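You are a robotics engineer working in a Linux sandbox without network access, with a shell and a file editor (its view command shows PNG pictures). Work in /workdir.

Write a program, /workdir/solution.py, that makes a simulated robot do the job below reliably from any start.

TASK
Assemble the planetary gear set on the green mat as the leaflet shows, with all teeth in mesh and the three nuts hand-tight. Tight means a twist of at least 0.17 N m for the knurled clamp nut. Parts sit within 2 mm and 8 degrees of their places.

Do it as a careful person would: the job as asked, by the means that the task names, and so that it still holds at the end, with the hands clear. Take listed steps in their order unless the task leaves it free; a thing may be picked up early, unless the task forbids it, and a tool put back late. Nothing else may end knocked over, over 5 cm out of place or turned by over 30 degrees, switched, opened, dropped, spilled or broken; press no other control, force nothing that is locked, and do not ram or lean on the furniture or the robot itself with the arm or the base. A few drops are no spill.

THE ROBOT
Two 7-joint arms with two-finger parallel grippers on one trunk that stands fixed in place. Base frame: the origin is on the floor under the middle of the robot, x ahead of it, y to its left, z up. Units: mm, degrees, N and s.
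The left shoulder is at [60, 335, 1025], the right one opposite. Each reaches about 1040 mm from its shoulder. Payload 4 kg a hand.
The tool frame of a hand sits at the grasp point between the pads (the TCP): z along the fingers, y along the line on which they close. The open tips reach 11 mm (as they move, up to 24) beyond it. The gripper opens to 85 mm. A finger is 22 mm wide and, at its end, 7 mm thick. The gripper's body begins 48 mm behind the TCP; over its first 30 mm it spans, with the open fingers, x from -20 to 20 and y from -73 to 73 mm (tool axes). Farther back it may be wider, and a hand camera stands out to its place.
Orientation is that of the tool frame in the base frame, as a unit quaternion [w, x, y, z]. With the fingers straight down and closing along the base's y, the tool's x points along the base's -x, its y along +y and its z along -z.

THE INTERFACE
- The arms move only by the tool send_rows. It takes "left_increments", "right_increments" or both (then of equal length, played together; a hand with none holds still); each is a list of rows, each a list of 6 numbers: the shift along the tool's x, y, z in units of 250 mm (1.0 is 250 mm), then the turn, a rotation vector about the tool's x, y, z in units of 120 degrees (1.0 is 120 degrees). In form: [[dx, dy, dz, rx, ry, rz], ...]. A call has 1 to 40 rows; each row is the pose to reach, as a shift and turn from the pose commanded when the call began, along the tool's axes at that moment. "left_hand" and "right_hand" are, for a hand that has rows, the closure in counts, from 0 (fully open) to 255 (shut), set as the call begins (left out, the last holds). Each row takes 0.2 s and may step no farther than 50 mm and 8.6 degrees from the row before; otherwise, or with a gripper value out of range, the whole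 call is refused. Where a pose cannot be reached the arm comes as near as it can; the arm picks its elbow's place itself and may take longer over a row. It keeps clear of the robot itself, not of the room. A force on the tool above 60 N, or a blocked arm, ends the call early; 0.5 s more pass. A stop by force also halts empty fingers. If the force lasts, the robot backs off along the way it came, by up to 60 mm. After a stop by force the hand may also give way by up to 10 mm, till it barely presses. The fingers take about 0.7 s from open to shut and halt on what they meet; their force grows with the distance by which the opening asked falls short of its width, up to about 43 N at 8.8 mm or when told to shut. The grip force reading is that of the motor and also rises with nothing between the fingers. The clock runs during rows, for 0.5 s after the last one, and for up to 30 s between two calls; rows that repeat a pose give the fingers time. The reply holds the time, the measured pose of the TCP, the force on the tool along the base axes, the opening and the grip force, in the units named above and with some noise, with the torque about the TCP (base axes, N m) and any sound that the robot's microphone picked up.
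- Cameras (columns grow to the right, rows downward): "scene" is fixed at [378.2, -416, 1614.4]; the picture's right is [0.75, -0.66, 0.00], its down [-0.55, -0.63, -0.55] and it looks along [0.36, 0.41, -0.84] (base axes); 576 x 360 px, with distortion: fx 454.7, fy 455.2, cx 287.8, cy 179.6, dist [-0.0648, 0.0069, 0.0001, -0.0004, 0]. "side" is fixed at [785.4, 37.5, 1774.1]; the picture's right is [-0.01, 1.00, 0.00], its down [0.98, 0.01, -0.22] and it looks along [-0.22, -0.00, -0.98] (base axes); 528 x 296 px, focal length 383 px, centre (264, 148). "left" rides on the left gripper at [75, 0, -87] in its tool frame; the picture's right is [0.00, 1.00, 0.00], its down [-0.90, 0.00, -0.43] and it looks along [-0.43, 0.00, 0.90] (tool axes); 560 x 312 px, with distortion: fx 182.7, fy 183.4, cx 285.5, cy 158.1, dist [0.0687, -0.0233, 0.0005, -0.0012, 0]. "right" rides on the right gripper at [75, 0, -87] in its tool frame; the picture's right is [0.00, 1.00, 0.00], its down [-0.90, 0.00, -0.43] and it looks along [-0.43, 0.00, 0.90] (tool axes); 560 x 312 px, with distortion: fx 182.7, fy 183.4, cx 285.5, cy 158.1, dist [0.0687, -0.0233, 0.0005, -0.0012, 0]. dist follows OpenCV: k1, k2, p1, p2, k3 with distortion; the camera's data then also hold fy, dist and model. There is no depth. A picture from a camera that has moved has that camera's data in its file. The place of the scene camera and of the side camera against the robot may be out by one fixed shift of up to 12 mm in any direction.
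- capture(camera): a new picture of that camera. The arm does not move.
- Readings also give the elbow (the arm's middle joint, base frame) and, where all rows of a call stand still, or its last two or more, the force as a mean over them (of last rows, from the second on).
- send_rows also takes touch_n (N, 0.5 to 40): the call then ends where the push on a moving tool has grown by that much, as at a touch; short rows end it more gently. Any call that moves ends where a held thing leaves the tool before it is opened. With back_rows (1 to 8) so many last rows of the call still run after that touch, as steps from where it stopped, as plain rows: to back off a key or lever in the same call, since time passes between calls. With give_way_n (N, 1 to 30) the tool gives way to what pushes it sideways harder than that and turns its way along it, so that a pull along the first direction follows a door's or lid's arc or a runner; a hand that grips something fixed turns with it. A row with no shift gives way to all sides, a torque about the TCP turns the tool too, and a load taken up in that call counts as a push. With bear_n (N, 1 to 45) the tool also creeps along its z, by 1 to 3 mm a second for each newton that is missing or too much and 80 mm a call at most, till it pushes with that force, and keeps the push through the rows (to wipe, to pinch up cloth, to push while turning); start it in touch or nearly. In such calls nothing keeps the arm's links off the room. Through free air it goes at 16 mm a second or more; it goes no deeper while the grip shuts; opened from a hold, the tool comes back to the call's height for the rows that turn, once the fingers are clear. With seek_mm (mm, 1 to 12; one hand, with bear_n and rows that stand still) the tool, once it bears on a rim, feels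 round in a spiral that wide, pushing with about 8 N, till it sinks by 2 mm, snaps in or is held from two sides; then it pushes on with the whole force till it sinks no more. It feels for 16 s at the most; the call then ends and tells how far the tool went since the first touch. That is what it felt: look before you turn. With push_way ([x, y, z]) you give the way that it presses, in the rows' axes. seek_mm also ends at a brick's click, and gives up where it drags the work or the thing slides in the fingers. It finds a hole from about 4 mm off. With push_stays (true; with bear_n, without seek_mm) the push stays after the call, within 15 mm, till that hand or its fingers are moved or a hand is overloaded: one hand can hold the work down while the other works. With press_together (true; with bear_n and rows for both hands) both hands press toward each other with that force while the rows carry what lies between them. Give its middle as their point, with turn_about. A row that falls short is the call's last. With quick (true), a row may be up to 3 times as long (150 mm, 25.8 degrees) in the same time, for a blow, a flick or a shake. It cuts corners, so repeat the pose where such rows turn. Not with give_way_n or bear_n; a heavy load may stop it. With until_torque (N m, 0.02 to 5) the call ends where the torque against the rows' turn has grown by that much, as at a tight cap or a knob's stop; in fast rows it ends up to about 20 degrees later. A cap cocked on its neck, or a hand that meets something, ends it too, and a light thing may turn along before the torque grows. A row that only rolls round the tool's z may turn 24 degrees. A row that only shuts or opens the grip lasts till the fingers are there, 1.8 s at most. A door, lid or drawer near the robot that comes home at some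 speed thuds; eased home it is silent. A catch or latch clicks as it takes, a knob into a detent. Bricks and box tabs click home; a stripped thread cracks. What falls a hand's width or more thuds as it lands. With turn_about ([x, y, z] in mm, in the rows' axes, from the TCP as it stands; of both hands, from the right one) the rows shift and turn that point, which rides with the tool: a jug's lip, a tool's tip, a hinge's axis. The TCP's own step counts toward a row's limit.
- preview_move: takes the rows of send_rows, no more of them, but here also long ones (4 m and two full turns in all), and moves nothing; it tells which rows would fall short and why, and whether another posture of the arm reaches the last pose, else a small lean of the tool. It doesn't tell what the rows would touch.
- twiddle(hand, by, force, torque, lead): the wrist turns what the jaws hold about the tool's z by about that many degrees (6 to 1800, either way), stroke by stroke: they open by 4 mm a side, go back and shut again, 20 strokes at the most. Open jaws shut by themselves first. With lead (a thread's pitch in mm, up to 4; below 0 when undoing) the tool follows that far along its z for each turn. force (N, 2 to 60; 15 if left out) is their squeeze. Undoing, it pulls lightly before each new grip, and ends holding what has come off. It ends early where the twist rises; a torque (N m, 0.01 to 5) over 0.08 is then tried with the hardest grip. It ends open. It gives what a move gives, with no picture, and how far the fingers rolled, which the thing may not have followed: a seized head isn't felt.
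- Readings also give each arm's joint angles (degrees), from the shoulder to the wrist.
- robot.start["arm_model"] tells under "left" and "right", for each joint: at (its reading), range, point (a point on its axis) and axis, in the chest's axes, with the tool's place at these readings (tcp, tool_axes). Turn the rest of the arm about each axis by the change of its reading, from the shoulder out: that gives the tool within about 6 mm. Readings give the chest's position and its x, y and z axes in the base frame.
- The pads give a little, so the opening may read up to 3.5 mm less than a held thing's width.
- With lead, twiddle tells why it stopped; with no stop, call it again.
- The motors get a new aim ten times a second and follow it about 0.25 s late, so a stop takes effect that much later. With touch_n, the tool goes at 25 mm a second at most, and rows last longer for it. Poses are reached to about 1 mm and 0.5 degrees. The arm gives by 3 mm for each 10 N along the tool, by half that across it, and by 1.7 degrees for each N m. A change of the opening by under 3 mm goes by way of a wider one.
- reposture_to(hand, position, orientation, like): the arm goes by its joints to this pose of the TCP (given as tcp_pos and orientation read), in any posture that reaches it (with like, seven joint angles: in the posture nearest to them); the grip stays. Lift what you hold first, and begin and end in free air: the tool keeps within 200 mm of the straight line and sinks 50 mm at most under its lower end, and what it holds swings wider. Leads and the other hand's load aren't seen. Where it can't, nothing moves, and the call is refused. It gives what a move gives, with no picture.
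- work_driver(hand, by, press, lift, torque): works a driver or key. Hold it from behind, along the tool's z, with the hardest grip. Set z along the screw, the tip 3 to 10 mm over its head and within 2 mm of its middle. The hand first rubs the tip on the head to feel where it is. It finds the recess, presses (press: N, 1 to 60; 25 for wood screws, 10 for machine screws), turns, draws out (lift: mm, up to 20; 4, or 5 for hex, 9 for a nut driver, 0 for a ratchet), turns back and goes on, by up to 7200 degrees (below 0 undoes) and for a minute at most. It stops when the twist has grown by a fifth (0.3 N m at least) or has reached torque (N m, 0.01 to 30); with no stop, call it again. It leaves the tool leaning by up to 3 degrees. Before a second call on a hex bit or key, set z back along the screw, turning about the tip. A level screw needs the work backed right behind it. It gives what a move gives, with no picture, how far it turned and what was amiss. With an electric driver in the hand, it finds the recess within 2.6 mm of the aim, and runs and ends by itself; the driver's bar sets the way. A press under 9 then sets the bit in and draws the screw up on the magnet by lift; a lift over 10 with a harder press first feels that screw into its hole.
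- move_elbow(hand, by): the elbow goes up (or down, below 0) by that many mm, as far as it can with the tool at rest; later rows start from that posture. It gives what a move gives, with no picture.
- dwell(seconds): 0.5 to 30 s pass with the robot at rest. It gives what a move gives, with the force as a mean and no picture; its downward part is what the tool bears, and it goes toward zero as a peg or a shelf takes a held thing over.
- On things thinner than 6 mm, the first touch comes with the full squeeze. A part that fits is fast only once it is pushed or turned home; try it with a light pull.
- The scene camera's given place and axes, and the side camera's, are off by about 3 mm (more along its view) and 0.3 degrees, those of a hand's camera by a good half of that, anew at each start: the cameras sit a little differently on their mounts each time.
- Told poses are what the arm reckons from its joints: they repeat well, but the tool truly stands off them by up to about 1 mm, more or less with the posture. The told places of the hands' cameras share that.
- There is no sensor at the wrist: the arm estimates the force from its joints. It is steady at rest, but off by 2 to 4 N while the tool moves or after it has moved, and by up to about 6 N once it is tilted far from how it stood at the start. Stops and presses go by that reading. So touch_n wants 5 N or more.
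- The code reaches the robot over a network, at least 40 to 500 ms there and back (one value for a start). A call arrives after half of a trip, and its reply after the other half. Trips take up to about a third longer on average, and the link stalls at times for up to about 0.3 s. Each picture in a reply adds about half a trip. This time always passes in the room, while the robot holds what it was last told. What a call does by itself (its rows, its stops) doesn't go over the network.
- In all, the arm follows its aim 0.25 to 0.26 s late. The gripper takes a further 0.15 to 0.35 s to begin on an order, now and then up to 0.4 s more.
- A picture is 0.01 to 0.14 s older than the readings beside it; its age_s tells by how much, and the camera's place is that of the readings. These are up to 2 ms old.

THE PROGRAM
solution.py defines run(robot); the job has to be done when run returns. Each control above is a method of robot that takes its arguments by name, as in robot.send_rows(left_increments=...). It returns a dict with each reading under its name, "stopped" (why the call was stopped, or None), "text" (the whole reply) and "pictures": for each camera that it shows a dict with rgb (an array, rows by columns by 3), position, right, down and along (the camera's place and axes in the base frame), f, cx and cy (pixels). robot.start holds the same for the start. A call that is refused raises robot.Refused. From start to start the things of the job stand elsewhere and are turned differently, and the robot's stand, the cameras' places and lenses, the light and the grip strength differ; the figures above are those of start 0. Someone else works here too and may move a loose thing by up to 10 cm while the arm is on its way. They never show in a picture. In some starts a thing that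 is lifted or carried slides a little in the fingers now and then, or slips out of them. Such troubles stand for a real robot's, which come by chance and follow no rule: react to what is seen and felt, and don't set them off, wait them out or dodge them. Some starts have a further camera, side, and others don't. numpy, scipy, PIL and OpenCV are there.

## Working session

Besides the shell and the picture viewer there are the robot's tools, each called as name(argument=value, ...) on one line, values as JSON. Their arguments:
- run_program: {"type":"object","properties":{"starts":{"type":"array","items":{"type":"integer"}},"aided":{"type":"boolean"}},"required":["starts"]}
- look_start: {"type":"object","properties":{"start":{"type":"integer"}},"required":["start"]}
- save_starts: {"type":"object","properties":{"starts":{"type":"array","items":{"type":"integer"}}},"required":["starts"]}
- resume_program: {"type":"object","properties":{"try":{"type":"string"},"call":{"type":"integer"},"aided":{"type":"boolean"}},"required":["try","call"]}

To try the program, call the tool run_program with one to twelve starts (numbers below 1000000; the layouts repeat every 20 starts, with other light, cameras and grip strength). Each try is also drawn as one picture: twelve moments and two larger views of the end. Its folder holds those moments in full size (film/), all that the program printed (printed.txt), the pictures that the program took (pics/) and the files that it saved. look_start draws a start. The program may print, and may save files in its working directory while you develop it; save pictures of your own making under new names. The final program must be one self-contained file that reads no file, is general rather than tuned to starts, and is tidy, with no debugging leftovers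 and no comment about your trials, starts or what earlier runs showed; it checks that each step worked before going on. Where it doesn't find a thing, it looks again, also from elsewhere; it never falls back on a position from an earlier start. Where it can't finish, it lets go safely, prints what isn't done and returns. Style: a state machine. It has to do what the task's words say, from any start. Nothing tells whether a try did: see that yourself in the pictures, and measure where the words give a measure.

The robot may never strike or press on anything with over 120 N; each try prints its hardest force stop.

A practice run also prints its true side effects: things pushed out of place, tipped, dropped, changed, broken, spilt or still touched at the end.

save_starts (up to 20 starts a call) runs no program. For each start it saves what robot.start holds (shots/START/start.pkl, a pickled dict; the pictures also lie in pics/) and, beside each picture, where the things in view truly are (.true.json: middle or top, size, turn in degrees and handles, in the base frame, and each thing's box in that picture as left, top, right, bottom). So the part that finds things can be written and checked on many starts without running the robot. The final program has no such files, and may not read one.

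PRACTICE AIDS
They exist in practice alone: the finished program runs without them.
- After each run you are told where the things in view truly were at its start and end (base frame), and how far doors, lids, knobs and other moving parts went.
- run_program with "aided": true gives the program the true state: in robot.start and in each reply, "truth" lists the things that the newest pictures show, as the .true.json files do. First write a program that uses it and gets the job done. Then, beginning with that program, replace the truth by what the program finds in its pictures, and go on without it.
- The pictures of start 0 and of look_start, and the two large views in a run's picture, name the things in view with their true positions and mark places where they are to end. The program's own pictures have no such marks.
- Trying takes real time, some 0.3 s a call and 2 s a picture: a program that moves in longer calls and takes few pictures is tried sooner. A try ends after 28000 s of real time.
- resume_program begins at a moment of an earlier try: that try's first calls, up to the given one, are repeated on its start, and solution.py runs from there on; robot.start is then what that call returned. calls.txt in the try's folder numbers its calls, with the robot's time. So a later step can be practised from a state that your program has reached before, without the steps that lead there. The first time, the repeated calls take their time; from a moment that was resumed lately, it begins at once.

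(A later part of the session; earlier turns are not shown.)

```bash
cd /workdir && cat src/c_find.py
```

```text
# ---------------------------------------------------------------- finding things


def blend(image, weights):
    return cv2.filter2D(np.ascontiguousarray(image, np.float32), -1, weights.astype(np.float32),
                        borderType=cv2.BORDER_CONSTANT)


def grain_of(rgb, pitch=1.0):
    """Complex numbers: the length (up to 1) tells how clear an edge is, and the angle is twice that of
    its normal, counted from the first axis of the array."""
    flat = cv2.GaussianBlur(20 * np.sqrt(np.maximum(rgb, 0) + 8), (0, 0), 0.6)
    slope = (cv2.Scharr(flat, -1, 0, 1) + 1j * cv2.Scharr(flat, -1, 1, 0)) / (32 * pitch)
    return (slope ** 2).sum(2) / ((np.abs(slope) ** 2).sum(2) + 64)


def margin_of(kind, looks):
    return max([kind.radius + 4] + [outer for _, _, outer, _ in looks[kind][1]])


def likeness(view, kind, feet, pitch, looks):
    """For a level grid of places: how much the view looks as if that kind stood there, and how
    well it can tell."""
    edges, faces = looks[kind]
    pixels = {z: view.project(feet + z * UP) for z in {entry[-1] for entry in edges + faces}}
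    free = {z: view.sample(view.free, grid) > 0.9 for z, grid in pixels.items()}
    z = edges[0][1]
    grain = grain_of(view.sample(view.rgb, pixels[z]), pitch) * free[z]
    size = int(margin_of(kind, looks) / pitch)
    x, y = pitch * np.mgrid[-size:size + 1, -size:size + 1]
    radius, twice = np.hypot(x, y), 2 * np.arctan2(y, x)
    rings = [np.exp(-((radius - r) / (0.5 * pitch + 0.2)) ** 2) for r, _ in edges]
    rings = np.mean([ring / ring.sum() for ring in rings], 0)
    seen = blend(free[z], rings)
    score = blend(grain.real, rings * np.cos(twice)) + blend(grain.imag, rings * np.sin(twice))
    score = np.maximum(score, 0) / np.maximum(seen, 0.75)
    for paint, inner, outer, z in faces:
        face = (radius >= inner) & (radius <= outer)
        share = blend(view.sample(view.paints[paint], pixels[z]) * free[z], face / face.sum())
        share /= blend(free[z], face / face.sum()) + 0.01
        none, full = {"mat": (-0.2, 0.28), "coloured": (0.3, 0.5)}.get(paint, (0, 0.6))
        score *= np.clip((share - none) / (full - none), 0, 1)
    slant = np.hypot(*(feet - view.eye)[..., :2].T).T / (view.eye[2] - feet[..., 2] - kind.height)
    return score, np.clip(seen * 4 - 2, 0, 1) / (1 + (slant / 0.7) ** 4)


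def spot(views, kind, middle, reach, pitch=1.0, looks=LOOKS):
    """The places (score, foot) within reach of middle at which that kind may stand, best first."""
    margin = margin_of(kind, looks)
    steps = [np.arange(-half - margin, half + margin, pitch) for half in np.broadcast_to(reach, 2)]
    feet = np.stack(np.meshgrid(*steps, [0.0], indexing="ij"), -1)[:, :, 0] + middle
    total, weight = np.zeros(feet.shape[:2]), np.full(feet.shape[:2], 0.05)
    for view in views:
        near = np.ix_(*(np.abs(step + middle[i] - view.eye[i]) < 1.3 * (view.eye[2] - middle[2]) + margin
                        for i, step in enumerate(steps)))
        if min(weight[near].shape) > 2 * margin / pitch:
            score, trust = likeness(view, kind, feet[near], pitch, looks)
            total[near] += np.sqrt(maximum_filter(score, 3)) * trust
            weight[near] += trust
    score = cv2.GaussianBlur(total / weight, (0, 0), 0.8) ** 2
    peaks = (score == maximum_filter(score, int(14 / pitch))) & (score > 0.1)
    peaks &= (np.abs(feet - middle)[..., :2] <= reach).all(-1)
    return sorted(zip(score[peaks].tolist(), feet[peaks]), key=lambda found: -found[0])


def find_housing(view, middle, reach, heights):
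    """The score and the place of the housing's floor; its size in the picture tells its height."""
    step = 1.0 if heights < 20 else 2.5
    found = [best for z in np.arange(-heights, heights + 0.1, 2 * step)
             for best in spot([view], HOUSING, middle + z * UP, reach, step, ON_MAT)[:1]]
    return max(found, key=lambda best: best[0], default=(0.0, middle))


def find_yaw(view, outline, place, period):
    """The turn at which most of an outline has an edge under it."""
    def support(yaw):
        model = posed(outline, np.r_[place, yaw])
        return view.edges(model[:, 0], model[:, 1], 1.5)[2].sum()

    yaws = np.arange(-period / 2, period / 2, 1.0)
    counted = np.array([support(yaw) for yaw in yaws])
    return yaws[np.argmax(counted + np.roll(counted, 1) + np.roll(counted, -1))]


def calibrate(views, housing):
    """The camera's mount and the housing's pose, from views with the fingers wide open."""
    outline, values = HOUSING.outline, np.r_[np.zeros(6), housing]
    for scale in (3.0, 0.35, 0.35):
        seen = []
        for view in views:
            view.remount(values[:6])
            guess = values[6:] if scale < 1 else np.r_[find_housing(view, housing[:3], 15, 10)[1], housing[3]]
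            model = posed(outline, fit([view], outline, guess, (6, 6, 6, 2), (3, 2, 1.3, 1))[0])
            pads = OPEN_PADS @ view.tool.T + view.tcp
            seen.append((view.edges(model[:, 0], model[:, 1], 1.0), pads[:, 0],
                         view.edges(pads[:, 0], pads[:, 1], 5.0 if scale > 1 else 2.0)))

        def errors(trial):
            rows = [trial[:3] / 2, trial[3:6] / 0.2]
            points = posed(outline[:, 0], trial[6:])
            for view, (on_housing, pads, on_pads) in zip(views, seen):
                view.remount(trial[:6])
                rows += [soften(misses(view, points, on_housing), scale),
                         soften(misses(view, pads, on_pads), scale)]
            return np.concatenate(rows)

        values = least_squares(errors, values, max_nfev=30).x
    errors(values)
    quality = min(fit([view], outline, values[6:], (1, 1, 1, 0), (1,))[1][0] for view in views)
    return values[:6], values[6:], quality


def take_stock(views, middle, reach, housing):
    """The loose parts (kind, foot, score) round a place on the mat. Where two kinds claim the same
    spot, the likelier one has it."""
    claims, parts = [], []
    for kind in PARTS:
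        large = kind.radius > 50
        claims += [(score + large, kind, foot, score)
                   for score, foot in spot(views, kind, middle + RACK_FLOOR * (kind is PIN) * UP, reach, 1, ON_MAT)[:8]
                   if score > (0.45 if large else 0.2) and span(foot - housing) > (120 if kind is PIN else 85)]
    for _, kind, foot, score in sorted(claims, key=lambda claim: -claim[0]):
        if all(span(foot - place) > 0.8 * (kind.radius + other.radius) for other, place, _ in parts):
            parts.append((kind, foot, score))
    return parts


def measure(views, kind, foot, reach):
    """The exact pose of a part that stands within reach of foot, or None. The last view has to be
    from straight above it."""
    for score, place in spot(views, kind, foot, reach, 0.5)[:1]:
        yaw = find_yaw(views[-1], kind.outline, place, 120) if kind is PLATE else 0
        pose, shares = fit(views if kind is PIN else views[-1:], kind.outline, np.r_[place, yaw],
                           (2, 2, 0, 4 * (kind is PLATE)), (1.8, 1.3, 1))
        if kind in (PLANET, SUN):
            pose[3] = tooth_phase(views[-1], kind, pose)[0]
        if score > 0.3 and np.mean(shares) > 0.3:
            return pose
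    return None


def polar(view, pose, radii, z, count=360):
    """Colours on circles round the axis of a part, by radius and by degree."""
    angle = np.linspace(0, 2 * np.pi, count, endpoint=False)
    points = np.stack([np.outer(radii, np.cos(angle)), np.outer(radii, np.sin(angle)),
                       np.full((len(radii), count), float(z))], -1)
    return view.colours(posed(points, np.r_[pose[:3], 0]))


def tooth_phase(view, kind, pose):
    """The direction of one tooth of a gear, and how clearly its teeth show (0 to 1)."""
    if kind is RING:
        signal = np.log(polar(view, pose, np.arange(53.6, 55.3, 0.4), 14, 720).sum(2) + 20)
    else:
        band = kind.teeth * 1.25 + np.arange(-1.8, 1.2, 0.4)
        colour = polar(view, pose, band, 9.0, 720)
        signal = colour[..., 0] - colour[..., 1]
        signal = signal / (signal.std() + 1) - 0.5 * colour.mean(2) / (colour.mean(2).std() + 1)
    signal = signal.mean(0)
    pitch = 720 // kind.teeth
    local = np.convolve(np.tile(signal, 3), np.ones(pitch) / pitch, "same")[720:1440]
    signal = signal - local
    signal = np.tanh(signal / (1.5 * signal.std() + 1e-9))
    wave = np.mean(signal * np.exp(1j * kind.teeth * np.linspace(0, 2 * np.pi, 720, endpoint=False)))
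    return np.degrees(np.angle(wave)) / kind.teeth, float(np.sqrt(2) * abs(wave) / (signal.std() + 1e-9))


# ---------------------------------------------------------------- finding a part that has fallen


class Change:
    """What is new in a view since an earlier one from the same place, apart from the shells of things
    that are gone or known. Its area is 1 where something new shows, -1 where nothing does, else 0."""

    def __init__(self, view, earlier, gone, known):
        ground = view.eye + np.array([(x, y, -220) for x in (-120, 120) for y in (-180, 180)])
        warp = cv2.findHomography(earlier.project(ground), view.project(ground))[0]
        before = cv2.warpPerspective(earlier.rgb, warp, view.free.shape[::-1], borderMode=cv2.BORDER_REPLICATE)
        before = np.float32(cv2.inpaint(np.uint8(before), view.hidden_by(gone), 4, cv2.INPAINT_NS))
        gain = np.median(((view.rgb + 10) / (before + 10))[view.free > 0])
        now, then = (np.log(cv2.GaussianBlur(np.minimum(rgb, 245 * min(gain, 1)), (0, 0), 0.6))
                     @ np.float32([[0, 10, 0], [3.5, -10, -10], [0, 0, 10]])
                     for rgb in (view.rgb + 10, (before + 10) * gain))
        near = np.ones((2, 2))
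        step = np.maximum(now - cv2.dilate(then, near), (cv2.erode(then, near) - now) / np.float32([2, 1, 1]))
        free = view.free * (1 - view.hidden_by(known))
        area = np.clip(2 * np.linalg.norm(step.clip(0), axis=2) - 1.3, -1, 1) * free
        self.view, self.area = view, np.where(view.paints["mat"] * view.free > 0, np.float32(-1), area)
        grain = grain_of(view.rgb) * free * (cv2.dilate(self.area, np.ones((3, 3))) > -0.5)
        self.grain = np.float32(np.dstack([grain.real, grain.imag]))

    def focus(self, place, size):
        """Keeps the rays that pass within size of a place."""
        view, steps = self.view, np.linspace(-size, size, 36)
        first, second = spokes(unit(place - view.eye))[[0, 6]]
        points = place + np.array([a * first + b * second for a in steps for b in steps if np.hypot(a, b) < size])
        self.cell, self.rays = (steps[1] - steps[0]) ** 2, np.float32(unit(points - view.eye))
        self.values = view.sample(cv2.GaussianBlur(self.area, (0, 0), 0.8), view.project(points[None]))[0]
        self.sight = np.abs(self.values).mean()

    def covered(self, kind, feet, axes, margin=0):
        """For many poses of a part, the rays that it blocks."""
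        eye, axes = np.float32(self.view.eye - feet), np.float32(axes)
        rise, start = axes @ self.rays.T, (eye * axes).sum(1, keepdims=True)
        across = 1.0001 - rise ** 2
        nearest = (start * rise - eye @ self.rays.T) / across
        miss = (eye ** 2).sum(1, keepdims=True) - start ** 2 - across * nearest ** 2
        height, hit = start + nearest * rise, False
        for radius, low, high in kind.stack:
            inside = (radius + margin) ** 2 - miss
            reach = np.abs(rise) * np.sqrt(np.abs(inside) / across) + margin + (high - low) / 2
            hit = hit | (inside > 0) & (np.abs(height - (low + high) / 2) < reach)
        reach = np.abs(rise) * np.sqrt(np.maximum(kind.bore ** 2 - miss, 0) / across)
        return hit & (np.abs(height - kind.height / 2) + kind.height / 2 > reach)

    def edged(self, kind, feet, axes, blur):
        """For many poses of a part, the length of its rims and flanks that has a new edge under it."""
        view, around, toward = self.view, spokes(axes), unit(self.view.eye - feet)[:, None]
        feet, axes = feet[:, None], axes[:, None]
        along, side = np.cross(axes, around), unit(np.cross(axes, toward))
        facing, near = np.sign((axes * toward).sum(2)), (around * toward).sum(2) > 0
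        lines = []
        for radius, low, high in kind.stack:
            for z, way in ((low, -1), (high, 1)):
                whole = (facing == way) & (z in (0, kind.height) or radius == kind.radius)
                lines.append((z * axes + radius * around, along * radius * 0.26, (near | whole) / 1.0))
                lines.append((np.linspace(low + 1, high - 1, 8)[:, None] * axes + way * radius * side,
                              np.repeat(axes, 8, 1) * (high - low) / 8, np.ones((len(feet), 8))))
        lines.append((kind.height * (facing[..., None] > 0) * axes + kind.bore * around, along * kind.bore * 0.26,
                      np.ones(near.shape)))
        points, steps, weights = (np.concatenate(column, 1) for column in zip(*lines))
        pixels = view.project(feet + points)
        way = (view.project(feet + points + steps / 10) - pixels) @ [1j, 1]
        grain = view.sample(cv2.GaussianBlur(self.grain, (0, 0), blur), pixels) @ [1, 1j]
        match = -(grain * np.conj(way / (np.abs(way) + 1e-9)) ** 2).real
        return ((match - 0.2) * np.linalg.norm(np.cross(steps, toward), axis=2) * weights).sum(1)


def fit_stray(changes, kind, place, ground):
    """Anneals many poses (foot, axis) near a place toward the best account of the changes. The part
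    has to rest on the ground, a list of cylinders."""
    random = np.random.default_rng(0)
    size = np.pi / 2 * (kind.radius ** 2 - kind.bore ** 2 + sum(r * (high - low) for r, low, high in kind.stack))

    def rate(centres, axes, blur):
        feet = centres - kind.height / 2 * axes
        shells = kind.shell(feet, axes).reshape(len(feet), -1, 3)
        gap, sides = gaps(shells, ground), (shells - centres[:, None]) @ spokes(UP)[::4].T > -2.5
        unsupported = np.where(sides, gap[..., None], 15).min(1).max(1).clip(0)
        merits = np.array([change.cell * (change.covered(kind, feet, axes) @ change.values)
                           + 5 * change.edged(kind, feet, axes, blur) for change in changes])
        sunk = (-1 - gap.min(1)).clip(0)
        return np.maximum(merits, 0.3 * merits).mean(0) / size - 0.008 * unsupported - 0.04 * sunk

    centres, axes = place + random.normal(0, 3, (80, 3)), unit(random.normal(size=(80, 3)))
    for spread in np.geomspace(4, 0.25, 24):
        noise = random.normal(0, spread, (2, len(axes), 8, 3)) * (np.arange(8) > 0)[:, None]
        centres, axes = centres[:, None] + noise[0] * (0.6, 0.6, 1), unit(axes[:, None] + noise[1] / 16)
        merits = rate(centres.reshape(-1, 3), axes.reshape(-1, 3), 0.5 + spread / 3).reshape(-1, 8)
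        chains = np.argsort(-merits.max(1))[:max(int(0.9 * len(merits)), 10)]
        centres, axes = (values[chains, merits.argmax(1)[chains]] for values in (centres, axes))
    return centres[0] - kind.height / 2 * axes[0], axes[0], merits.max()


def find_stray(changes, kind, middle, reach, ground):
    """The foot and the axis of a part that has newly come to lie within reach of middle, a place on
    the mat; or None."""
    steps = [np.arange(-half, half, 2.0) for half in np.broadcast_to(reach, 2)]
    places = np.stack(np.meshgrid(*steps, np.arange(6, 100, 5), indexing="ij"), -1) + middle
    radius = 2 * np.hypot(*np.mgrid[-32:33, -32:33])
    shape = (radius <= max(kind.radius, 9)) & (radius >= kind.bore * (kind is RING))
    votes, voters = 0, 1
    for change in changes:
        pixels = change.view.project(places).reshape(len(places), -1, 2)
        seen = (change.view.inside(pixels) * View.sample(change.area, pixels)).reshape(places.shape[:3])
        votes = votes + blend(np.maximum(seen, 0.3 * seen), shape / shape.sum())
        voters = voters + blend(np.abs(seen), shape / shape.sum())
    votes, found = votes / voters * (gaps(places, ground) > -3), []
    while votes.max() > 0.12 and len(found) < 3:
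        place = places[np.unravel_index(votes.argmax(), votes.shape)]
        votes[np.linalg.norm(places - place, axis=3) < kind.radius + 30] = 0
        for change in changes:
            change.focus(place, np.hypot(kind.radius, kind.height / 2) + 14)
        near = sorted(changes, key=lambda change: span(change.view.eye - place) - 300 * change.sight)[:5]
        near = [change for rank, change in enumerate(near) if rank < 3 or change.sight > 0.7]
        foot, axis, merit = fit_stray(near, kind, place, ground)
        rim = np.concatenate([change.values[(change.covered(kind, foot[None], axis[None], 5)
                                             & ~change.covered(kind, foot[None], axis[None]))[0]] for change in near])
        found.append((merit - max(rim.sum() / (len(rim) + 1) + 0.4, 0) / 2, foot, axis))
    score, *pose = max(found, key=lambda pose: pose[0], default=(0,))
    return pose if score > 0.35 else None
```

```bash
cd /workdir && cat src/d_arm.py; cat nuts.py; ls runs | tail
```

```text
# ---------------------------------------------------------------- the arms

DOWN = np.diag([-1.0, 1.0, -1.0])
SHUT = 255
TILT_RANGE = (-25, 65)                      # of the fingers, with the hand clear of the mat
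ARM_LENGTH, HAND_LENGTH = 726.0, 309.5      # from the shoulder to the wrist, and on to the TCP
ELBOW_UP = [-25, 20, -20, 92, 8, 62, 0]     # the joint angles of an arm near its home


class Trouble(Exception):
    """A step did not work."""


def counts(opening):
    return int(np.clip(round((85.1 - opening) / 0.335), 0, SHUT))


def axes_of(attitude):
    """The tool's axes at an attitude: the heading of its camera side, the tilt of the fingers
    toward that side, and a roll about the fingers."""
    turn, tilt, roll = attitude
    return rot("z", turn + 180) @ rot("y", tilt) @ DOWN @ rot("z", roll)


def attitudes_across(axis):
    """The attitudes at which the fingers close across an axis."""
    along = wrap(bearing_of(axis), 180)
    for turn in (along, along - 180 * np.sign(along), *range(-90, 91, 15)):
        for tilt in (0, 11, -12, 22, TILT_RANGE[0], 35, 50, TILT_RANGE[1]):
            seen = axes_of((turn, tilt, 0)).T @ axis
            roll = wrap(bearing_of(seen), 180) if span(seen) > 0.06 else 0
            if max(abs(turn), abs(turn - roll)) < 105:
                yield np.array([turn, tilt, roll])


def hand(opening):
    """Points on the fingers, the gripper's body and the camera, in the tool frame."""
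    block = np.array([(x, y, z) for x in (-1, 0, 1) for y in (-1, -0.5, 0, 0.5, 1) for z in (-1, 0, 1)])
    return np.r_[finger(opening, -1), finger(opening, 1), block * (20, 50, 15) + (0, 0, -63),
                 block * (40, 40, 40) + (0, 0, -140), block * (20, 25, 15) + CAMERA_AT + (0, 0, -10)]


def clearance(place, attitude, opening, ground):
    return gaps(hand(opening) @ axes_of(attitude).T + place, ground).min()


class Arm:
    """One arm. aim and attitude are what it was last told; the rest is what it last read."""

    def __init__(self, robot, side):
        self.robot, self.side = robot, side
        self.sign = 1 if side == "left" else -1
        self.shoulder = np.array([60.0, 335.0 * self.sign, 1025.0])
        self.home = np.array([480.0, 400.0 * self.sign, 960.0])
        self.mount, self.shifts = np.zeros(6), []
        self.housing = None             # its pose, in the frame of this arm's readings
        self.loose = []                 # the parts (kind, foot, score) on this arm's half of the mat
        self.first_loose = self.first_views = None      # that half as it was at first
        self.read(robot.start)
        self.aim, self.aim_axes = self.tcp.copy(), self.axes.copy()
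        self.attitude = np.array([wrap(bearing_of(self.axes[:, 0]) + 180 * self.sign) - 180 * self.sign, 0, 0])

    def read(self, reply):
        w, x, y, z = reply[self.side + "_orientation"]
        self.axes = Rotation.from_quat([x, y, z, w]).as_matrix()
        self.tcp = np.array(reply[self.side + "_tcp_pos"], float)
        self.force = np.array(reply[self.side + "_ft_force"], float)
        self.torque = np.array(reply[self.side + "_ft_torque"], float)
        self.opening = float(reply[self.side + "_grip_width"])
        self.joints = reply[self.side + "_joint angles"]
        self.stopped, self.text = reply["stopped"], reply["text"]

    def adopt(self):
        """Takes the pose that was reached as the pose that is commanded."""
        self.aim, self.aim_axes = self.tcp.copy(), self.axes.copy()
        (turn, _, roll), fingers = self.attitude, self.axes[:, 2]
        if span(fingers) > 0.05:
            turn += wrap(bearing_of(fingers) - turn, 180)
        tilt = np.degrees(np.arcsin(fingers @ heading(turn)))
        roll += wrap(bearing_of(axes_of((turn, tilt, 0)).T @ self.axes[:, 0]) - roll)
        self.attitude = np.array([turn, tilt, roll])

    def stretch(self, place, attitude):
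        return np.linalg.norm(place - HAND_LENGTH * axes_of(attitude)[:, 2] - self.shoulder)

    def reaches(self, place, attitude, lift):
        return all(self.stretch(place + up * UP, attitude) < ARM_LENGTH for up in (0, lift))

    def strain(self, place, attitude):
        """The joints wind up where the wrist is close to the shoulder or the fingers point outward."""
        return max(500 - self.stretch(place, attitude), 0) / 3 + abs(attitude[0] + 30 * self.sign) / 5

    def send(self, poses, grip=None, **options):
        """Plays poses (place, attitude). Returns whether the last one was reached."""
        rows = [[*(self.aim_axes.T @ (place - self.aim) / 250),
                 *(Rotation.from_matrix(self.aim_axes.T @ axes_of(attitude)).as_rotvec(degrees=True) / 120)]
                for place, attitude in poses]
        options[self.side + "_increments"] = [[float(n) for n in row] for row in rows]
        if grip is not None:
            options[self.side + "_hand"] = grip
        self.read(self.robot.send_rows(**options))
        goal, attitude = poses[-1]
        self.aim, self.aim_axes, self.attitude = goal.copy(), axes_of(attitude), attitude.copy()
        if self.stopped or "out of reach" in self.text:
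            self.adopt()
            return False
        return True

    def move(self, *places, attitude=None, grip=None, step=35.0, rest=1, **options):
        """Goes through the places, turning to the attitude on the longest leg."""
        places = [self.aim] + [np.array(place, float) for place in places or [self.aim]]
        goal = self.attitude if attitude is None else np.array(attitude, float)
        legs = [np.linalg.norm(b - a) for a, b in zip(places, places[1:])]
        turning = int(np.argmax([span(b - a) for a, b in zip(places, places[1:])]))
        poses = []
        for leg, (a, b) in enumerate(zip(places, places[1:])):
            first = self.attitude if leg <= turning else goal
            last = goal if leg >= turning else self.attitude
            count = int(np.ceil(max(legs[leg] / step, np.abs(last - first).sum() / 8)))
            poses += [(a + (b - a) * i / count, first + (last - first) * i / count) for i in range(1, count + 1)]
        poses += [(places[-1], goal)] * max(rest, 0 if poses else 1)
        size = 20 if np.abs(goal - self.attitude).sum() > 160 else 40
        return all(self.send(poses[i:i + size], grip, **options) for i in range(0, len(poses), size))

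    def go(self, *places, **options):
        """A move through free air, which has to arrive."""
        if not self.move(*places, **options):
            raise Trouble(f"the {self.side} hand did not get to its place ({self.stopped or 'out of reach'})")

    def unwind(self):
        """Takes an arm with a joint at its end up and home, into its usual posture."""
        for _ in range(8):
            turn, tilt, roll = self.attitude
            roll -= self.sign * (self.joints[6] - np.clip(self.joints[6], -110, 110))
            if self.move([*self.aim[:2], self.home[2]], attitude=(turn, min(tilt, 30), roll)):
                break
        self.move(self.home + [60, 0, 40], rest=0)
        for joints in np.linspace(self.joints, ELBOW_UP, 5)[1:]:
            place, turn = self.pose_at(joints)
            self.read(self.robot.reposture_to(hand=self.side, position=place.tolist(), like=joints.tolist(),
                                              orientation=np.roll(turn.as_quat(), 1).tolist()))
            self.attitude = np.zeros(3)
            self.adopt()

    def pose_at(self, joints):
        model = self.robot.start["arm_model"][self.side]
        place, turn = np.array(model["tcp"]), Rotation.from_matrix(np.transpose(model["tool_axes"]))
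        for angle, point, axis in list(zip(joints - model["at"], model["point"], model["axis"]))[::-1]:
            joint = Rotation.from_rotvec(angle * np.array(axis), degrees=True)
            place, turn = point + joint.apply(place - point), joint * turn
        return place + self.robot.start["chest position"], turn

    def set_fingers(self, grip):
        self.move(grip=grip, rest=5)

    def rest(self, seconds=0.5):
        self.read(self.robot.dwell(seconds=seconds))

    def look(self):
        picture = self.robot.capture(camera=self.side)["pictures"][self.side]
        view = View(picture, self.mount, 0, self.opening)
        self.shifts.append(self.tcp - view.tcp)
        view.tcp = view.tcp + np.median(self.shifts, 0)
        view.remount(self.mount)
        return view
import sys,re,glob
for f in sorted(sum([glob.glob('runs/%s*/log.txt'%a) for a in sys.argv[1:]],[])):
    print(f)
    for d in (12,13,14):
        L=[l for l in open(f) if re.match(r'\d+ t\d+ %d l (insert|catch_thread|tighten) '%d,l) and ' yaw ' in l]
        if not L: continue
        y=lambda l:float(re.search(r'yaw (\S+)',l).group(1))
        y0=y([l for l in L if 'insert' in l][-1]); o=[]
        for l in L:
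            m=re.search(r'(STOP)? (\d+\.\d)$',l.rstrip('\n'))
            w=float(re.search(r' w (\S+)',l).group(1))
            if m and 'tighten' in l: o.append('%d%s'%((y0-y(l)+180)%360-180,'S' if 'STOP' in l else ''))
            elif 'tighten' in l and w<26: o.append('[%d%s Tz%s]'%((y0-y(l)+180)%360-180,'S' if 'STOP' in l else '',re.search(r'Tz (\S+)',l).group(1)))
        print('  ',d,' '.join(o[3:]))
024_start3
025_start3
026_start3
027_start3
028_start3
029_start3
030_start12
030_start14
030_start15
030_start16
```

```bash
cd /workdir && python3 nuts.py 030; grep -n " 12 l " runs/030_start16/log.txt | cut -c1-260 | tail -60; cat runs/030_start16/printed.txt | head -20; ls runs/030_start16
```

```text
runs/030_start12/log.txt
   12 58 19S [20S Tz0.05]
   13 60 19S [19 Tz0.09] 20S [20S Tz0.00]
   14 90 19S [20 Tz0.19] 20S [20S Tz0.02]
runs/030_start14/log.txt
   12 56 18S [18S Tz-0.02]
   13 58 17S [18 Tz0.15] 18S [18S Tz-0.08]
   14 90 18S [18S Tz-0.11]
runs/030_start15/log.txt
   12 61 20S [23S Tz-0.14]
   13 60 18S [23S Tz-0.12]
   14 94 22S [24S Tz-0.37]
runs/030_start16/log.txt
   12 55 16 18 20 21 21S [21 Tz-0.06] 22 [22 Tz0.02] 23 [23 Tz-0.15] 23S [23 Tz-0.08]
   13 57 16 17S [17 Tz-0.08] 19 [19 Tz-0.04] 20 [20 Tz0.03] 21 [21 Tz0.01] 22S [22 Tz-0.03]
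   14 98 19S [19 Tz0.03] 21 [21 Tz0.02] 22 [23 Tz0.09] 23S [23 Tz-0.05]
432:637 t1158 12 l tighten/settle tcp [ 0.1  0.7 47.1] F [1.7 0.9 0.3] Tz -0.13 w 37.2 att [-21.   0.   0.] q [ 15  73 -35  20  33  90  -6] true [1.  0.4 8. ] tilt 0 yaw -71.0  
433:638 t1193 12 l tighten tcp [ 0.9 -0.1 46. ] F [ 0.2 -0.5 -0.4] Tz 0.09 w 37.6 att [-21.   0.   0.] q [ 18  72 -19  18  19  89  77] true [1.  0.4 7. ] tilt 0 yaw -147.0  440.0
434:639 t1197 12 l tighten tcp [ 0.2 -0.2 45.3] F [0.6 0.1 0.3] Tz -0.12 w 36.4 att [-21.  -0.  80.] q [ 19  71 -11  20  10  88  -1] true [1.  0.4 7. ] tilt 0 yaw -147.0  
435:640 t1231 12 l tighten tcp [ 1.   0.2 42.8] F [0.5 1.3 0.1] Tz -0.15 w 38.0 att [-21.   0.   0.] q [ 18  72 -13  19  12  89  78] true [1.  0.4 5. ] tilt 0 yaw 132.0  440.0
436:641 t1234 12 l tighten tcp [ 0.   0.7 44. ] F [0.3 0.  0.8] Tz -0.11 w 36.9 att [-21.  -0.  80.] q [20 71 -5 21  4 87  0] true [1.  0.4 5. ] tilt 0 yaw 132.0  
437:642 t1235 12 l tighten/settle tcp [-0.3 -0.4 42.7] F [0.8 0.  0.8] Tz -0.01 w 36.9 att [-21.   0.   0.] q [20 71 -5 21  4 87  0] true [1.  0.4 5. ] tilt 0 yaw 132.0  
438:643 t1236 12 l tighten/settle tcp [ 0.  -0.4 44.2] F [ 0.6 -0.3  0.2] Tz 0.05 w 36.9 att [-21.   0.   0.] q [20 71 -5 21  4 87  0] true [1.  0.4 5. ] tilt 0 yaw 132.0  
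439:644 t1237 12 l tighten/settle tcp [ 0.   0.7 43. ] F [ 0.3 -0.5 -0.2] Tz -0.05 w 36.9 att [-21.   0.   0.] q [20 71 -5 21  4 87  0] true [1.  0.4 5. ] tilt 0 yaw 132.0  
440:645 t1271 12 l tighten tcp [ 0.6 -0.3 41.2] F [1.4 0.1 0.4] Tz -0.10 w 38.0 att [-21.   0.   0.] q [ 19  71 -10  22  10  86  78] true [1.  0.4 4. ] tilt 0 yaw 52.0  440.0
441:646 t1274 12 l tighten tcp [-0.2 -0.1 42. ] F [0.  0.  1.1] Tz -0.09 w 36.4 att [-21.   0.  80.] q [20 70 -1 22  1 86  0] true [1.  0.4 4. ] tilt 0 yaw 52.0  
442:647 t1309 12 l tighten tcp [ 0.8  0.5 40.5] F [0.5 0.3 0.1] Tz -0.04 w 37.6 att [-21.   0.   0.] q [ 19  71 -10  22   9  86  78] true [1.  0.4 2. ] tilt 0 yaw -27.0  440.0
443:648 t1312 12 l tighten tcp [ 0.   0.3 40.1] F [0.8 0.5 0. ] Tz -0.04 w 36.9 att [-21.   0.  80.] q [20 70 -1 22  1 86  0] true [1.  0.4 2. ] tilt 0 yaw -27.0  
444:649 t1347 12 l tighten tcp [ 0.8 -0.1 38.9] F [0.3 0.  0.5] Tz -0.03 w 38.0 att [-21.   0.   0.] q [19 71 -8 21  7 87 79] true [1.  0.4 1. ] tilt 0 yaw 12.0  440.0
445:650 t1350 12 l tighten tcp [-0.3 -0.  39.2] F [0.9 0.5 0. ] Tz -0.18 w 37.2 att [-21.  -0.  80.] q [21 71  0 21  0 87  0] true [1.  0.4 1. ] tilt 0 yaw 12.0  
446:651 t1424 12 l tighten tcp [ 0.7  0.2 39. ] F [0.  0.6 0.6] Tz -0.05 w 38.0 att [-21.   0.   0.] q [ 22  71  11  21 -10  87 -97] true [1.  0.4 1. ] tilt 0 yaw 10.0  440.0
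447:652 t1428 12 l tighten tcp [-0.4 -0.5 39. ] F [-0.3 -0.3 -0.6] Tz 0.00 w 36.9 att [ -21.   -0. -100.] q [21 70  0 23  0 85  0] true [1.  0.4 1. ] tilt 0 yaw 10.0  
448:653 t1429 12 l tighten/settle tcp [-0.2  0.3 39.3] F [-0.5 -0.1 -0.4] Tz 0.02 w 36.9 att [-21.   0.   0.] q [21 70  0 23  0 85  0] true [1.  0.4 1. ] tilt 0 yaw 10.0  
449:654 t1430 12 l tighten/settle tcp [-0.1 -0.1 39.5] F [-0.3 -0.3 -0.7] Tz -0.16 w 36.9 att [-21.   0.   0.] q [21 70  0 23  0 86  0] true [1.  0.4 1. ] tilt 0 yaw 10.0  
450:655 t1493 12 l tighten tcp [ 0.9 -0.3 39.5] F [ 0.8 -0.2 -0.4] Tz 0.00 w 37.6 att [-21.   0.   0.] q [20 72 -4 20  5 87 47] true [1.  0.4 1. ] tilt 0 yaw 8.0  408.0
451:656 t1496 12 l tighten tcp [ 0.4  0.3 39.1] F [ 0.5  0.8 -0.2] Tz -0.22 w 36.9 att [-21.  -0.  48.] q [20 71  0 21  0 87  0] true [1.  0.4 1. ] tilt 0 yaw 8.0  
452:657 t1497 12 l tighten/settle tcp [ 0.4  0.3 39.2] F [ 0.6  0.6 -0.2] Tz -0.19 w 36.9 att [-21.   0.   0.] q [20 71  0 21  0 87  0] true [1.  0.4 1. ] tilt 0 yaw 8.0  
453:658 t1498 12 l tighten/settle tcp [-0.9 -0.5 39.3] F [ 0.7  0.4 -0.4] Tz -0.15 w 36.9 att [-21.   0.   0.] q [20 71  0 22  0 86  0] true [1.  0.4 1. ] tilt 0 yaw 8.0  
454:659 t1499 12 l tighten/settle tcp [ 0.3  0.1 39.5] F [0.9 0.4 0. ] Tz -0.07 w 36.9 att [-21.   0.   0.] q [20 71  0 21  0 87  0] true [1.  0.4 1. ] tilt 0 yaw 8.0  
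455:660 t1573 12 l tighten tcp [ 0.6 -0.7 39.4] F [ 0.9  0.9 -0.2] Tz -0.18 w 38.0 att [-21.   0.   0.] q [ 22  71  10  21 -10  87 -97] true [1.  0.4 1. ] tilt 0 yaw 7.0  440.0
456:661 t1577 12 l tighten tcp [ 0.2 -0.5 39.2] F [1.2 0.  1.4] Tz -0.16 w 36.9 att [ -21.   -0. -100.] q [21 71  0 22  0 86  0] true [1.  0.4 1. ] tilt 0 yaw 7.0  
457:662 t1578 12 l tighten/settle tcp [ 0.3 -0.5 39.3] F [1.1 0.  1.6] Tz -0.13 w 36.9 att [-21.   0.   0.] q [21 71  0 22  0 86  0] true [1.  0.4 1. ] tilt 0 yaw 7.0  
458:663 t1579 12 l tighten/settle tcp [ 0.5  0.6 39.5] F [ 1.  -0.1  1.9] Tz -0.04 w 36.9 att [-21.   0.   0.] q [20 71  0 22  0 86  0] true [1.  0.4 1. ] tilt 0 yaw 7.0  
459:664 t1580 12 l tighten/settle tcp [-0.6 -0.3 39.6] F [1.  0.1 1.7] Tz -0.07 w 36.9 att [-21.   0.   0.] q [21 70  0 22  0 86  0] true [1.  0.4 1. ] tilt 0 yaw 7.0  
461:665 t1629 12 l tighten tcp [ 0.9 -0.  39.6] F [-0.4  0.8 -0.5] Tz -0.10 w 38.4 att [-21.   0.   0.] q [21 71  0 21  0 87  0] true [1.  0.4 1. ] tilt 0 yaw 7.0 STOP 160.0
462:666 t1631 12 l tighten tcp [-0.2  0.4 39.7] F [0.6 0.4 0.2] Tz -0.11 w 36.9 att [-21.  -0.  -1.] q [21 71  0 22  0 86  0] true [1.  0.4 1. ] tilt 0 yaw 7.0  
463:667 t1632 12 l tighten/settle tcp [-0.3  0.4 39.6] F [ 0.5  0.  -0.1] Tz -0.09 w 36.9 att [-21.   0.   0.] q [21 71  0 22  0 86  0] true [1.  0.4 1. ] tilt 0 yaw 7.0  
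464:668 t1633 12 l tighten/settle tcp [ 0.5 -0.8 38.6] F [0.4 0.2 0.3] Tz -0.11 w 36.9 att [-21.   0.   0.] q [21 71  0 21  0 87  0] true [1.  0.4 1. ] tilt 0 yaw 7.0  
465:669 t1634 12 l tighten/settle tcp [-0.5  0.4 40. ] F [0.7 0.6 0.2] Tz -0.17 w 36.9 att [-21.   0.   0.] q [21 70  0 22  0 86  0] true [1.  0.4 1. ] tilt 0 yaw 7.0  
466:670 t1636 12 l tighten/set_fingers tcp [-0.5  0.5 39.9] F [ 0.3  1.2 -0.4] Tz -0.07 w 24.8 att [-21.   0.   0.] q [21 70  0 22  0 86  0] true [1.  0.4 1. ] tilt 0 yaw 7.0  
467:671 t1638 12 l tighten tcp [ 0.4  0.6 39.8] F [2.3 1.9 0.6] Tz -0.06 w 24.4 att [-21.   0.   0.] q [20 71 -4 21  4 87 44] true [1.  0.4 1. ] tilt 0 yaw 7.0  
468:672 t1640 12 l tighten/set_fingers tcp [-0.1  0.3 39.8] F [ 0.3 -0.5  0.8] Tz -0.28 w 36.9 att [-21.   0.  45.] q [20 71 -4 22  4 86 44] true [1.  0.4 1. ] tilt 0 yaw 7.0  
469:673 t1681 12 l tighten tcp [ 0.1  0.2 39.1] F [0.8 0.6 0. ] Tz -0.10 w 37.2 att [-21.   0.  45.] q [ 18  71 -13  22  12  86 122] true [1.  0.4 1. ] tilt 0 yaw 6.0  440.0
470:674 t1685 12 l tighten tcp [-0.3  0.6 38.9] F [ 0.1 -0.9  0.7] Tz -0.03 w 37.2 att [-21.   0. 125.] q [20 70  0 22  0 86  0] true [1.  0.4 1. ] tilt 0 yaw 6.0  
471:675 t1686 12 l tighten/settle tcp [-0.2 -0.3 39.5] F [ 0.9 -0.7  0.7] Tz -0.05 w 37.2 att [-21.   0.   0.] q [21 71  0 22  0 86  0] true [1.  0.4 1. ] tilt 0 yaw 6.0  
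472:676 t1687 12 l tighten/settle tcp [-0.2 -0.3 39.6] F [ 0.9 -0.5  0.3] Tz -0.03 w 37.2 att [-21.   0.   0.] q [21 71  0 22  0 86  0] true [1.  0.4 1. ] tilt 0 yaw 6.0  
473:677 t1688 12 l tighten/settle tcp [ 1.2  0.6 39.4] F [ 0.7 -0.5  0.9] Tz -0.03 w 37.2 att [-21.   0.   0.] q [20 71  0 21  0 87  0] true [1.  0.4 1. ] tilt 0 yaw 6.0  
474:678 t1690 12 l tighten/set_fingers tcp [ 1.   0.1 39.5] F [ 0.1 -2.3  1. ] Tz -0.16 w 24.8 att [-21.   0.   0.] q [20 71  0 21  0 87  0] true [1.  0.4 1. ] tilt 0 yaw 6.0  
475:679 t1692 12 l tighten tcp [ 1.1 -0.2 39.4] F [ 0.9  0.8 -0.5] Tz 0.02 w 24.4 att [-21.   0.   0.] q [20 71 -4 21  4 87 44] true [1.  0.4 1. ] tilt 0 yaw 6.0  
476:680 t1695 12 l tighten/set_fingers tcp [ 1.1 -0.2 39.4] F [ 0.8  0.9 -0.6] Tz 0.00 w 36.9 att [-21.   0.  45.] q [20 71 -4 21  4 87 44] true [1.  0.4 1. ] tilt 0 yaw 6.0  
477:681 t1750 12 l tighten tcp [ 1.6  0.3 39.6] F [ 0.3 -0.3  0.1] Tz -0.23 w 37.2 att [-21.   0.  45.] q [ 18  71 -12  23  11  85 122] true [1.  0.4 1. ] tilt 0 yaw 5.0  440.0
478:682 t1754 12 l tighten tcp [-0.1  0.8 38.6] F [-0.2  0.5  0.4] Tz -0.13 w 37.2 att [-21.   0. 124.] q [21 70  1 23 -1 86  0] true [1.  0.4 1. ] tilt 0 yaw 5.0  
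479:683 t1755 12 l tighten/settle tcp [ 0.  -0.4 39.7] F [0.1 0.3 0.7] Tz -0.05 w 37.2 att [-21.   0.   0.] q [21 70  1 22 -1 86  0] true [1.  0.4 1. ] tilt 0 yaw 5.0  
480:684 t1756 12 l tighten/settle tcp [ 0.  -0.4 39.6] F [0.  0.2 0.9] Tz 0.03 w 37.2 att [-21.   0.   0.] q [21 70  1 22 -1 86  0] true [1.  0.4 1. ] tilt 0 yaw 5.0  
481:685 t1757 12 l tighten/settle tcp [ 0.  -0.4 39.6] F [0.  0.3 0.9] Tz 0.02 w 37.2 att [-21.   0.   0.] q [21 70  1 22 -1 86  0] true [1.  0.4 1. ] tilt 0 yaw 5.0  
482:686 t1759 12 l tighten/set_fingers tcp [-0.1  0.1 39.4] F [0.  1.  1.1] Tz -0.05 w 24.8 att [-21.   0.   0.] q [21 70  1 23 -1 86  0] true [1.  0.4 1. ] tilt 0 yaw 5.0  
483:687 t1761 12 l tighten tcp [ 0.5  0.4 39.9] F [1.1 1.9 0.5] Tz -0.15 w 24.4 att [-21.   0.   0.] q [20 70 -3 23  3 85 44] true [1.  0.4 1. ] tilt 0 yaw 5.0  
484:688 t1763 12 l tighten/set_fingers tcp [ 0.5  0.4 39.9] F [0.4 1.  0.4] Tz -0.17 w 36.9 att [-21.   0.  45.] q [20 70 -3 23  3 85 44] true [1.  0.4 1. ] tilt 0 yaw 5.0  
486:689 t1803 12 l tighten tcp [ 0.8 -0.1 40.1] F [0.  0.7 0.9] Tz -0.09 w 37.6 att [-21.   0.  45.] q [20 71 -4 22  4 86 51] true [1.  0.4 1. ] tilt 0 yaw 5.0 STOP 247.0
487:690 t1805 12 l tighten tcp [ 0.2  0.1 38.5] F [-0.4  1.1  0.5] Tz -0.07 w 36.4 att [-21.   0.  51.] q [21 71  1 21  0 87  0] true [1.  0.4 1. ] tilt 0 yaw 5.0  
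488:691 t1806 12 l tighten/settle tcp [ 0.4  0.2 39.7] F [-0.6  1.4  0.5] Tz -0.04 w 36.4 att [-21.   0.   0.] q [21 71  1 21  0 87  0] true [1.  0.4 1. ] tilt 0 yaw 5.0  
489:692 t1808 12 l tighten/settle tcp [ 0.3  0.2 39.5] F [-0.8  1.5  0.6] Tz 0.01 w 36.4 att [-21.   0.   0.] q [21 71  1 21  0 87  0] true [1.  0.4 1. ] tilt 0 yaw 5.0  
490:693 t1810 12 l tighten/set_fingers tcp [ 0.3  0.2 39.6] F [-0.7  0.8  0.5] Tz 0.05 w 24.8 att [-21.   0.   0.] q [21 71  1 21  0 87  0] true [1.  0.4 1. ] tilt 0 yaw 5.0  
491:694 t1812 12 l tighten tcp [ 0.6  0.5 39.5] F [2.7 3.3 0.1] Tz -0.08 w 24.4 att [-21.   0.   0.] q [20 70 -3 23  3 86 44] true [1.  0.4 1. ] tilt 0 yaw 5.0  
492:695 t1814 12 l tighten/set_fingers tcp [-0.6 -0.2 39.4] F [0.1 0.2 0.8] Tz -0.06 w 36.9 att [-21.   0.  45.] q [20 71 -4 22  3 86 44] true [1.  0.4 1. ] tilt 0 yaw 5.0  
493:696 t1816 12 l tighten tcp [-0.5 -0.3 64.2] F [-1.1  0.5  0.6] Tz 0.01 w 36.9 att [-21.   0.  45.] q [21 66  1 27 -1 83  0] true [1.  0.4 1. ] tilt 0 yaw 5.0  
END 16 of 16
calls.txt
film
film.png
log.txt
pics
printed.txt
solution.py
views.pkl
```

```bash
cd /workdir && grep -n " 12 l " runs/030_start12/log.txt | cut -c1-260 | tail -30; grep -n twiddle runs/030_start16/calls.txt | head -20;  grep -n twiddle runs/030_start12/calls.txt | head -20
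```

```text
311:476 t858 12 l catch_thread held [0.1 0.9 7.1] F [ 1.   1.  -0.4] Tz 0.22 w 24.9 att [29. 22.  0.] q [  0  61 -31  55  11  55  51] true [0.2 0.6 7.2] tilt 0 yaw -69.0 t-e [ 0.1 -0.2  0.1]  
312:477 t860 12 l catch_thread held [0.2 0.9 7.1] F [ 0.5  1.5 -7.6] Tz 0.27 w 24.9 att [-71.  22.   0.] q [  0  60 -31  55  11  55  51] true [0.2 0.6 7.2] tilt 0 yaw -69.0 t-e [ 0.  -0.2  0.1]  
313:478 t862 12 l catch_thread held [0.2 0.9 7.1] F [-0.5  2.8 -4. ] Tz 0.21 w 24.9 att [-71.  22.   0.] q [  0  60 -31  55  11  55  51] true [0.2 0.6 7.2] tilt 0 yaw -69.0 t-e [ 0.1 -0.2  0.1]  
314:479 t865 12 l release/let_go tcp [-0.5  2.2 47.2] F [ 0.6 -0.7  0.6] Tz 0.18 w 37.2 att [-71.  22.   0.] q [  1  61 -31  55  11  55  51] true [0.2 0.6 7.2] tilt 0 yaw -69.0  
315:480 t867 12 l release/let_go tcp [-1.3  2.6 77.8] F [1.3 0.3 2.3] Tz 0.37 w 37.2 att [-71.  22.   0.] q [  1  59 -31  53  10  58  51] true [0.2 0.6 7.2] tilt 0 yaw -69.0  
316:481 t870 12 l tighten/travel tcp [ 0.1  0.1 66.5] F [0.3 0.  0.7] Tz 0.28 w 37.2 att [-71.  22.   0.] q [ 19  68 -10  24   9  85  -1] true [0.2 0.6 7.2] tilt 0 yaw -69.0  
317:482 t871 12 l tighten tcp [ 0.  -0.1 46. ] F [-0.2  0.4 -0.1] Tz 0.26 w 37.2 att [-21.   2.   0.] q [ 19  71 -10  19   9  88  -1] true [0.2 0.6 7.2] tilt 0 yaw -69.0  
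318:483 t906 12 l tighten tcp [ 0.3 -0.4 44.6] F [-0.7  0.5 -1. ] Tz 0.26 w 37.5 att [-21.   0.   0.] q [ 19  72 -12  19  12  88  77] true [0.2 0.6 6.2] tilt 0 yaw -147.0  440.0
319:484 t908 12 l tighten tcp [-0.1  0.  44.7] F [-0.2 -0.7  1.3] Tz 0.23 w 37.5 att [-21.  -0.  80.] q [20 71 -4 20  3 88  0] true [0.2 0.6 6.2] tilt 0 yaw -147.0  
320:485 t943 12 l tighten tcp [ 0.7  0.4 43.7] F [1.6 1.2 0.4] Tz -0.02 w 38.1 att [-21.   0.   0.] q [ 19  72 -10  18   8  89  79] true [0.2 0.6 4.2] tilt 0 yaw 132.0  440.0
321:486 t946 12 l tighten tcp [ 0.3 -0.1 43.9] F [1.5 1.3 0.3] Tz 0.17 w 36.9 att [-21.  -0.  80.] q [20 70 -1 21  1 87  0] true [0.2 0.6 4.2] tilt 0 yaw 132.0  
322:487 t947 12 l tighten/settle tcp [ 0.3  0.  43.7] F [ 1.   0.5 -0.3] Tz 0.24 w 36.9 att [-21.   0.   0.] q [20 70 -1 21  1 87  0] true [0.2 0.6 4.2] tilt 0 yaw 132.0  
323:488 t948 12 l tighten/settle tcp [-0.6  0.3 42.7] F [-1.1  1.1  0.5] Tz 0.16 w 36.9 att [-21.   0.   0.] q [20 70 -1 22  1 86  0] true [0.2 0.6 4.2] tilt 0 yaw 132.0  
324:489 t950 12 l tighten/settle tcp [-0.6  0.1 43.9] F [-1.1 -0.1  0. ] Tz 0.21 w 36.9 att [-21.   0.   0.] q [20 70 -1 22  1 86  0] true [0.2 0.6 4.2] tilt 0 yaw 132.0  
325:490 t984 12 l tighten tcp [ 0.2 -0.2 42.3] F [ 0.6 -0.6 -0.7] Tz 0.00 w 38.1 att [-21.   0.   0.] q [19 71 -9 21  8 87 79] true [0.2 0.6 3.2] tilt 0 yaw 52.0  440.0
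326:491 t988 12 l tighten tcp [-0.2 -0.7 42.1] F [ 1.1 -1.8 -0.3] Tz 0.34 w 37.2 att [-21.   0.  81.] q [21 70  0 22  0 86  0] true [0.2 0.6 3.2] tilt 0 yaw 52.0  
327:492 t989 12 l tighten/settle tcp [-0.7  0.4 41.4] F [ 1.2 -0.5  1.3] Tz 0.24 w 37.2 att [-21.   0.   0.] q [20 70  0 22  0 86  0] true [0.2 0.6 3.2] tilt 0 yaw 52.0  
328:493 t990 12 l tighten/settle tcp [-0.2  0.  41.9] F [0.8 0.1 0.1] Tz 0.25 w 37.2 att [-21.   0.   0.] q [20 70  0 22  0 87  0] true [0.2 0.6 3.2] tilt 0 yaw 52.0  
329:494 t1024 12 l tighten tcp [ 0.1  0.4 40.6] F [ 0.  -0.3 -0.6] Tz 0.21 w 37.5 att [-21.   0.   0.] q [19 70 -8 22  8 86 78] true [0.2 0.6 1.2] tilt 0 yaw -27.0  440.0
330:495 t1027 12 l tighten tcp [-0.2 -0.6 40.6] F [0.5 1.6 0.7] Tz 0.20 w 37.5 att [-21.   0.  80.] q [20 71  0 21  0 87  0] true [0.2 0.6 1.2] tilt 0 yaw -27.0  
331:496 t1028 12 l tighten/settle tcp [ 0.6  0.9 40.3] F [ 1.   0.2 -0.1] Tz 0.27 w 37.5 att [-21.   0.   0.] q [20 71  0 20  0 87  0] true [0.2 0.6 1.2] tilt 0 yaw -27.0  
332:497 t1029 12 l tighten/settle tcp [-0.1 -0.4 40.5] F [-0.3  0.1 -0.1] Tz 0.24 w 37.5 att [-21.   0.   0.] q [20 71  0 21  0 87  0] true [0.2 0.6 1.2] tilt 0 yaw -27.0  
334:498 t1079 12 l tighten tcp [ 0.1  0.2 39.3] F [-0.4 -1.   2. ] Tz 0.04 w 38.1 att [-21.   0.   0.] q [20 71 -1 20  2 87 16] true [0.2 0.6 0.2] tilt 0 yaw 12.0 STOP 368.0
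335:499 t1080 12 l tighten tcp [-0.1 -0.5 39. ] F [2.8 0.7 1.1] Tz 0.29 w 36.9 att [-21.  -0.  16.] q [21 71  0 20  0 87  0] true [0.2 0.6 0.2] tilt 0 yaw 12.0  
336:500 t1082 12 l tighten/settle tcp [ 0.  -0.5 39.2] F [2.  0.8 0.3] Tz 0.29 w 36.9 att [-21.   0.   0.] q [21 71  0 20  0 87  0] true [0.2 0.6 0.2] tilt 0 yaw 12.0  
337:501 t1083 12 l tighten/settle tcp [ 0.  -0.4 40. ] F [2.  0.6 0. ] Tz 0.24 w 36.9 att [-21.   0.   0.] q [21 71  0 20  0 87  0] true [0.2 0.6 0.2] tilt 0 yaw 12.0  
338:502 t1085 12 l tighten/set_fingers tcp [ 0.6 -0.1 40.8] F [ 2.  -2.8  2.5] Tz 0.13 w 24.9 att [-21.   0.   0.] q [20 71  0 20  0 87  0] true [0.2 0.6 0.2] tilt 0 yaw 12.0  
340:503 t1086 12 l tighten tcp [-0.6  0.6 40.3] F [-1.2 -0.3  2.4] Tz 0.05 w 24.3 att [-21.   0.   0.] q [20 71 -1 21  1 87 15] true [0.2 0.6 0.2] tilt 0 yaw 11.0 STOP 
341:504 t1088 12 l tighten/set_fingers tcp [-0.3  0.3 40.3] F [0.9 1.3 1.2] Tz 0.04 w 36.9 att [-21.  -0.  16.] q [20 71 -1 20  1 87 15] true [0.2 0.6 0.2] tilt 0 yaw 11.0  
342:505 t1090 12 l tighten tcp [ 0.   0.8 65.4] F [ 0.2  0.  -0.1] Tz 0.11 w 36.9 att [-21.  -0.  16.] q [20 66  0 27  0 83  0] true [0.2 0.6 0.2] tilt 0 yaw 11.0  
638:638 1193.4 s twiddle
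640:640 1230.7 s twiddle
645:645 1271.4 s twiddle
647:647 1308.7 s twiddle
649:649 1347.2 s twiddle
651:651 1424.3 s twiddle
655:655 1493.4 s twiddle
660:660 1573.2 s twiddle
665:665 1629.0 s twiddle
673:673 1680.8 s twiddle
681:681 1750.0 s twiddle
689:689 1803.0 s twiddle
732:732 1907.7 s twiddle
734:734 1944.9 s twiddle
736:736 1982.1 s twiddle
741:741 2022.9 s twiddle
746:746 2065.3 s twiddle
748:748 2099.7 s twiddle
755:755 2156.0 s twiddle
760:760 2207.1 s twiddle
483:483 905.5 s twiddle
485:485 943.0 s twiddle
490:490 984.4 s twiddle
494:494 1024.0 s twiddle
498:498 1079.0 s twiddle
546:546 1188.5 s twiddle
551:551 1228.9 s twiddle
556:556 1269.6 s twiddle
558:558 1307.0 s twiddle
563:563 1343.6 s twiddle
571:571 1379.8 s twiddle
613:613 1485.9 s twiddle
616:616 1524.4 s twiddle
621:621 1565.3 s twiddle
624:624 1604.1 s twiddle
629:629 1640.0 s twiddle
634:634 1664.8 s twiddle
```

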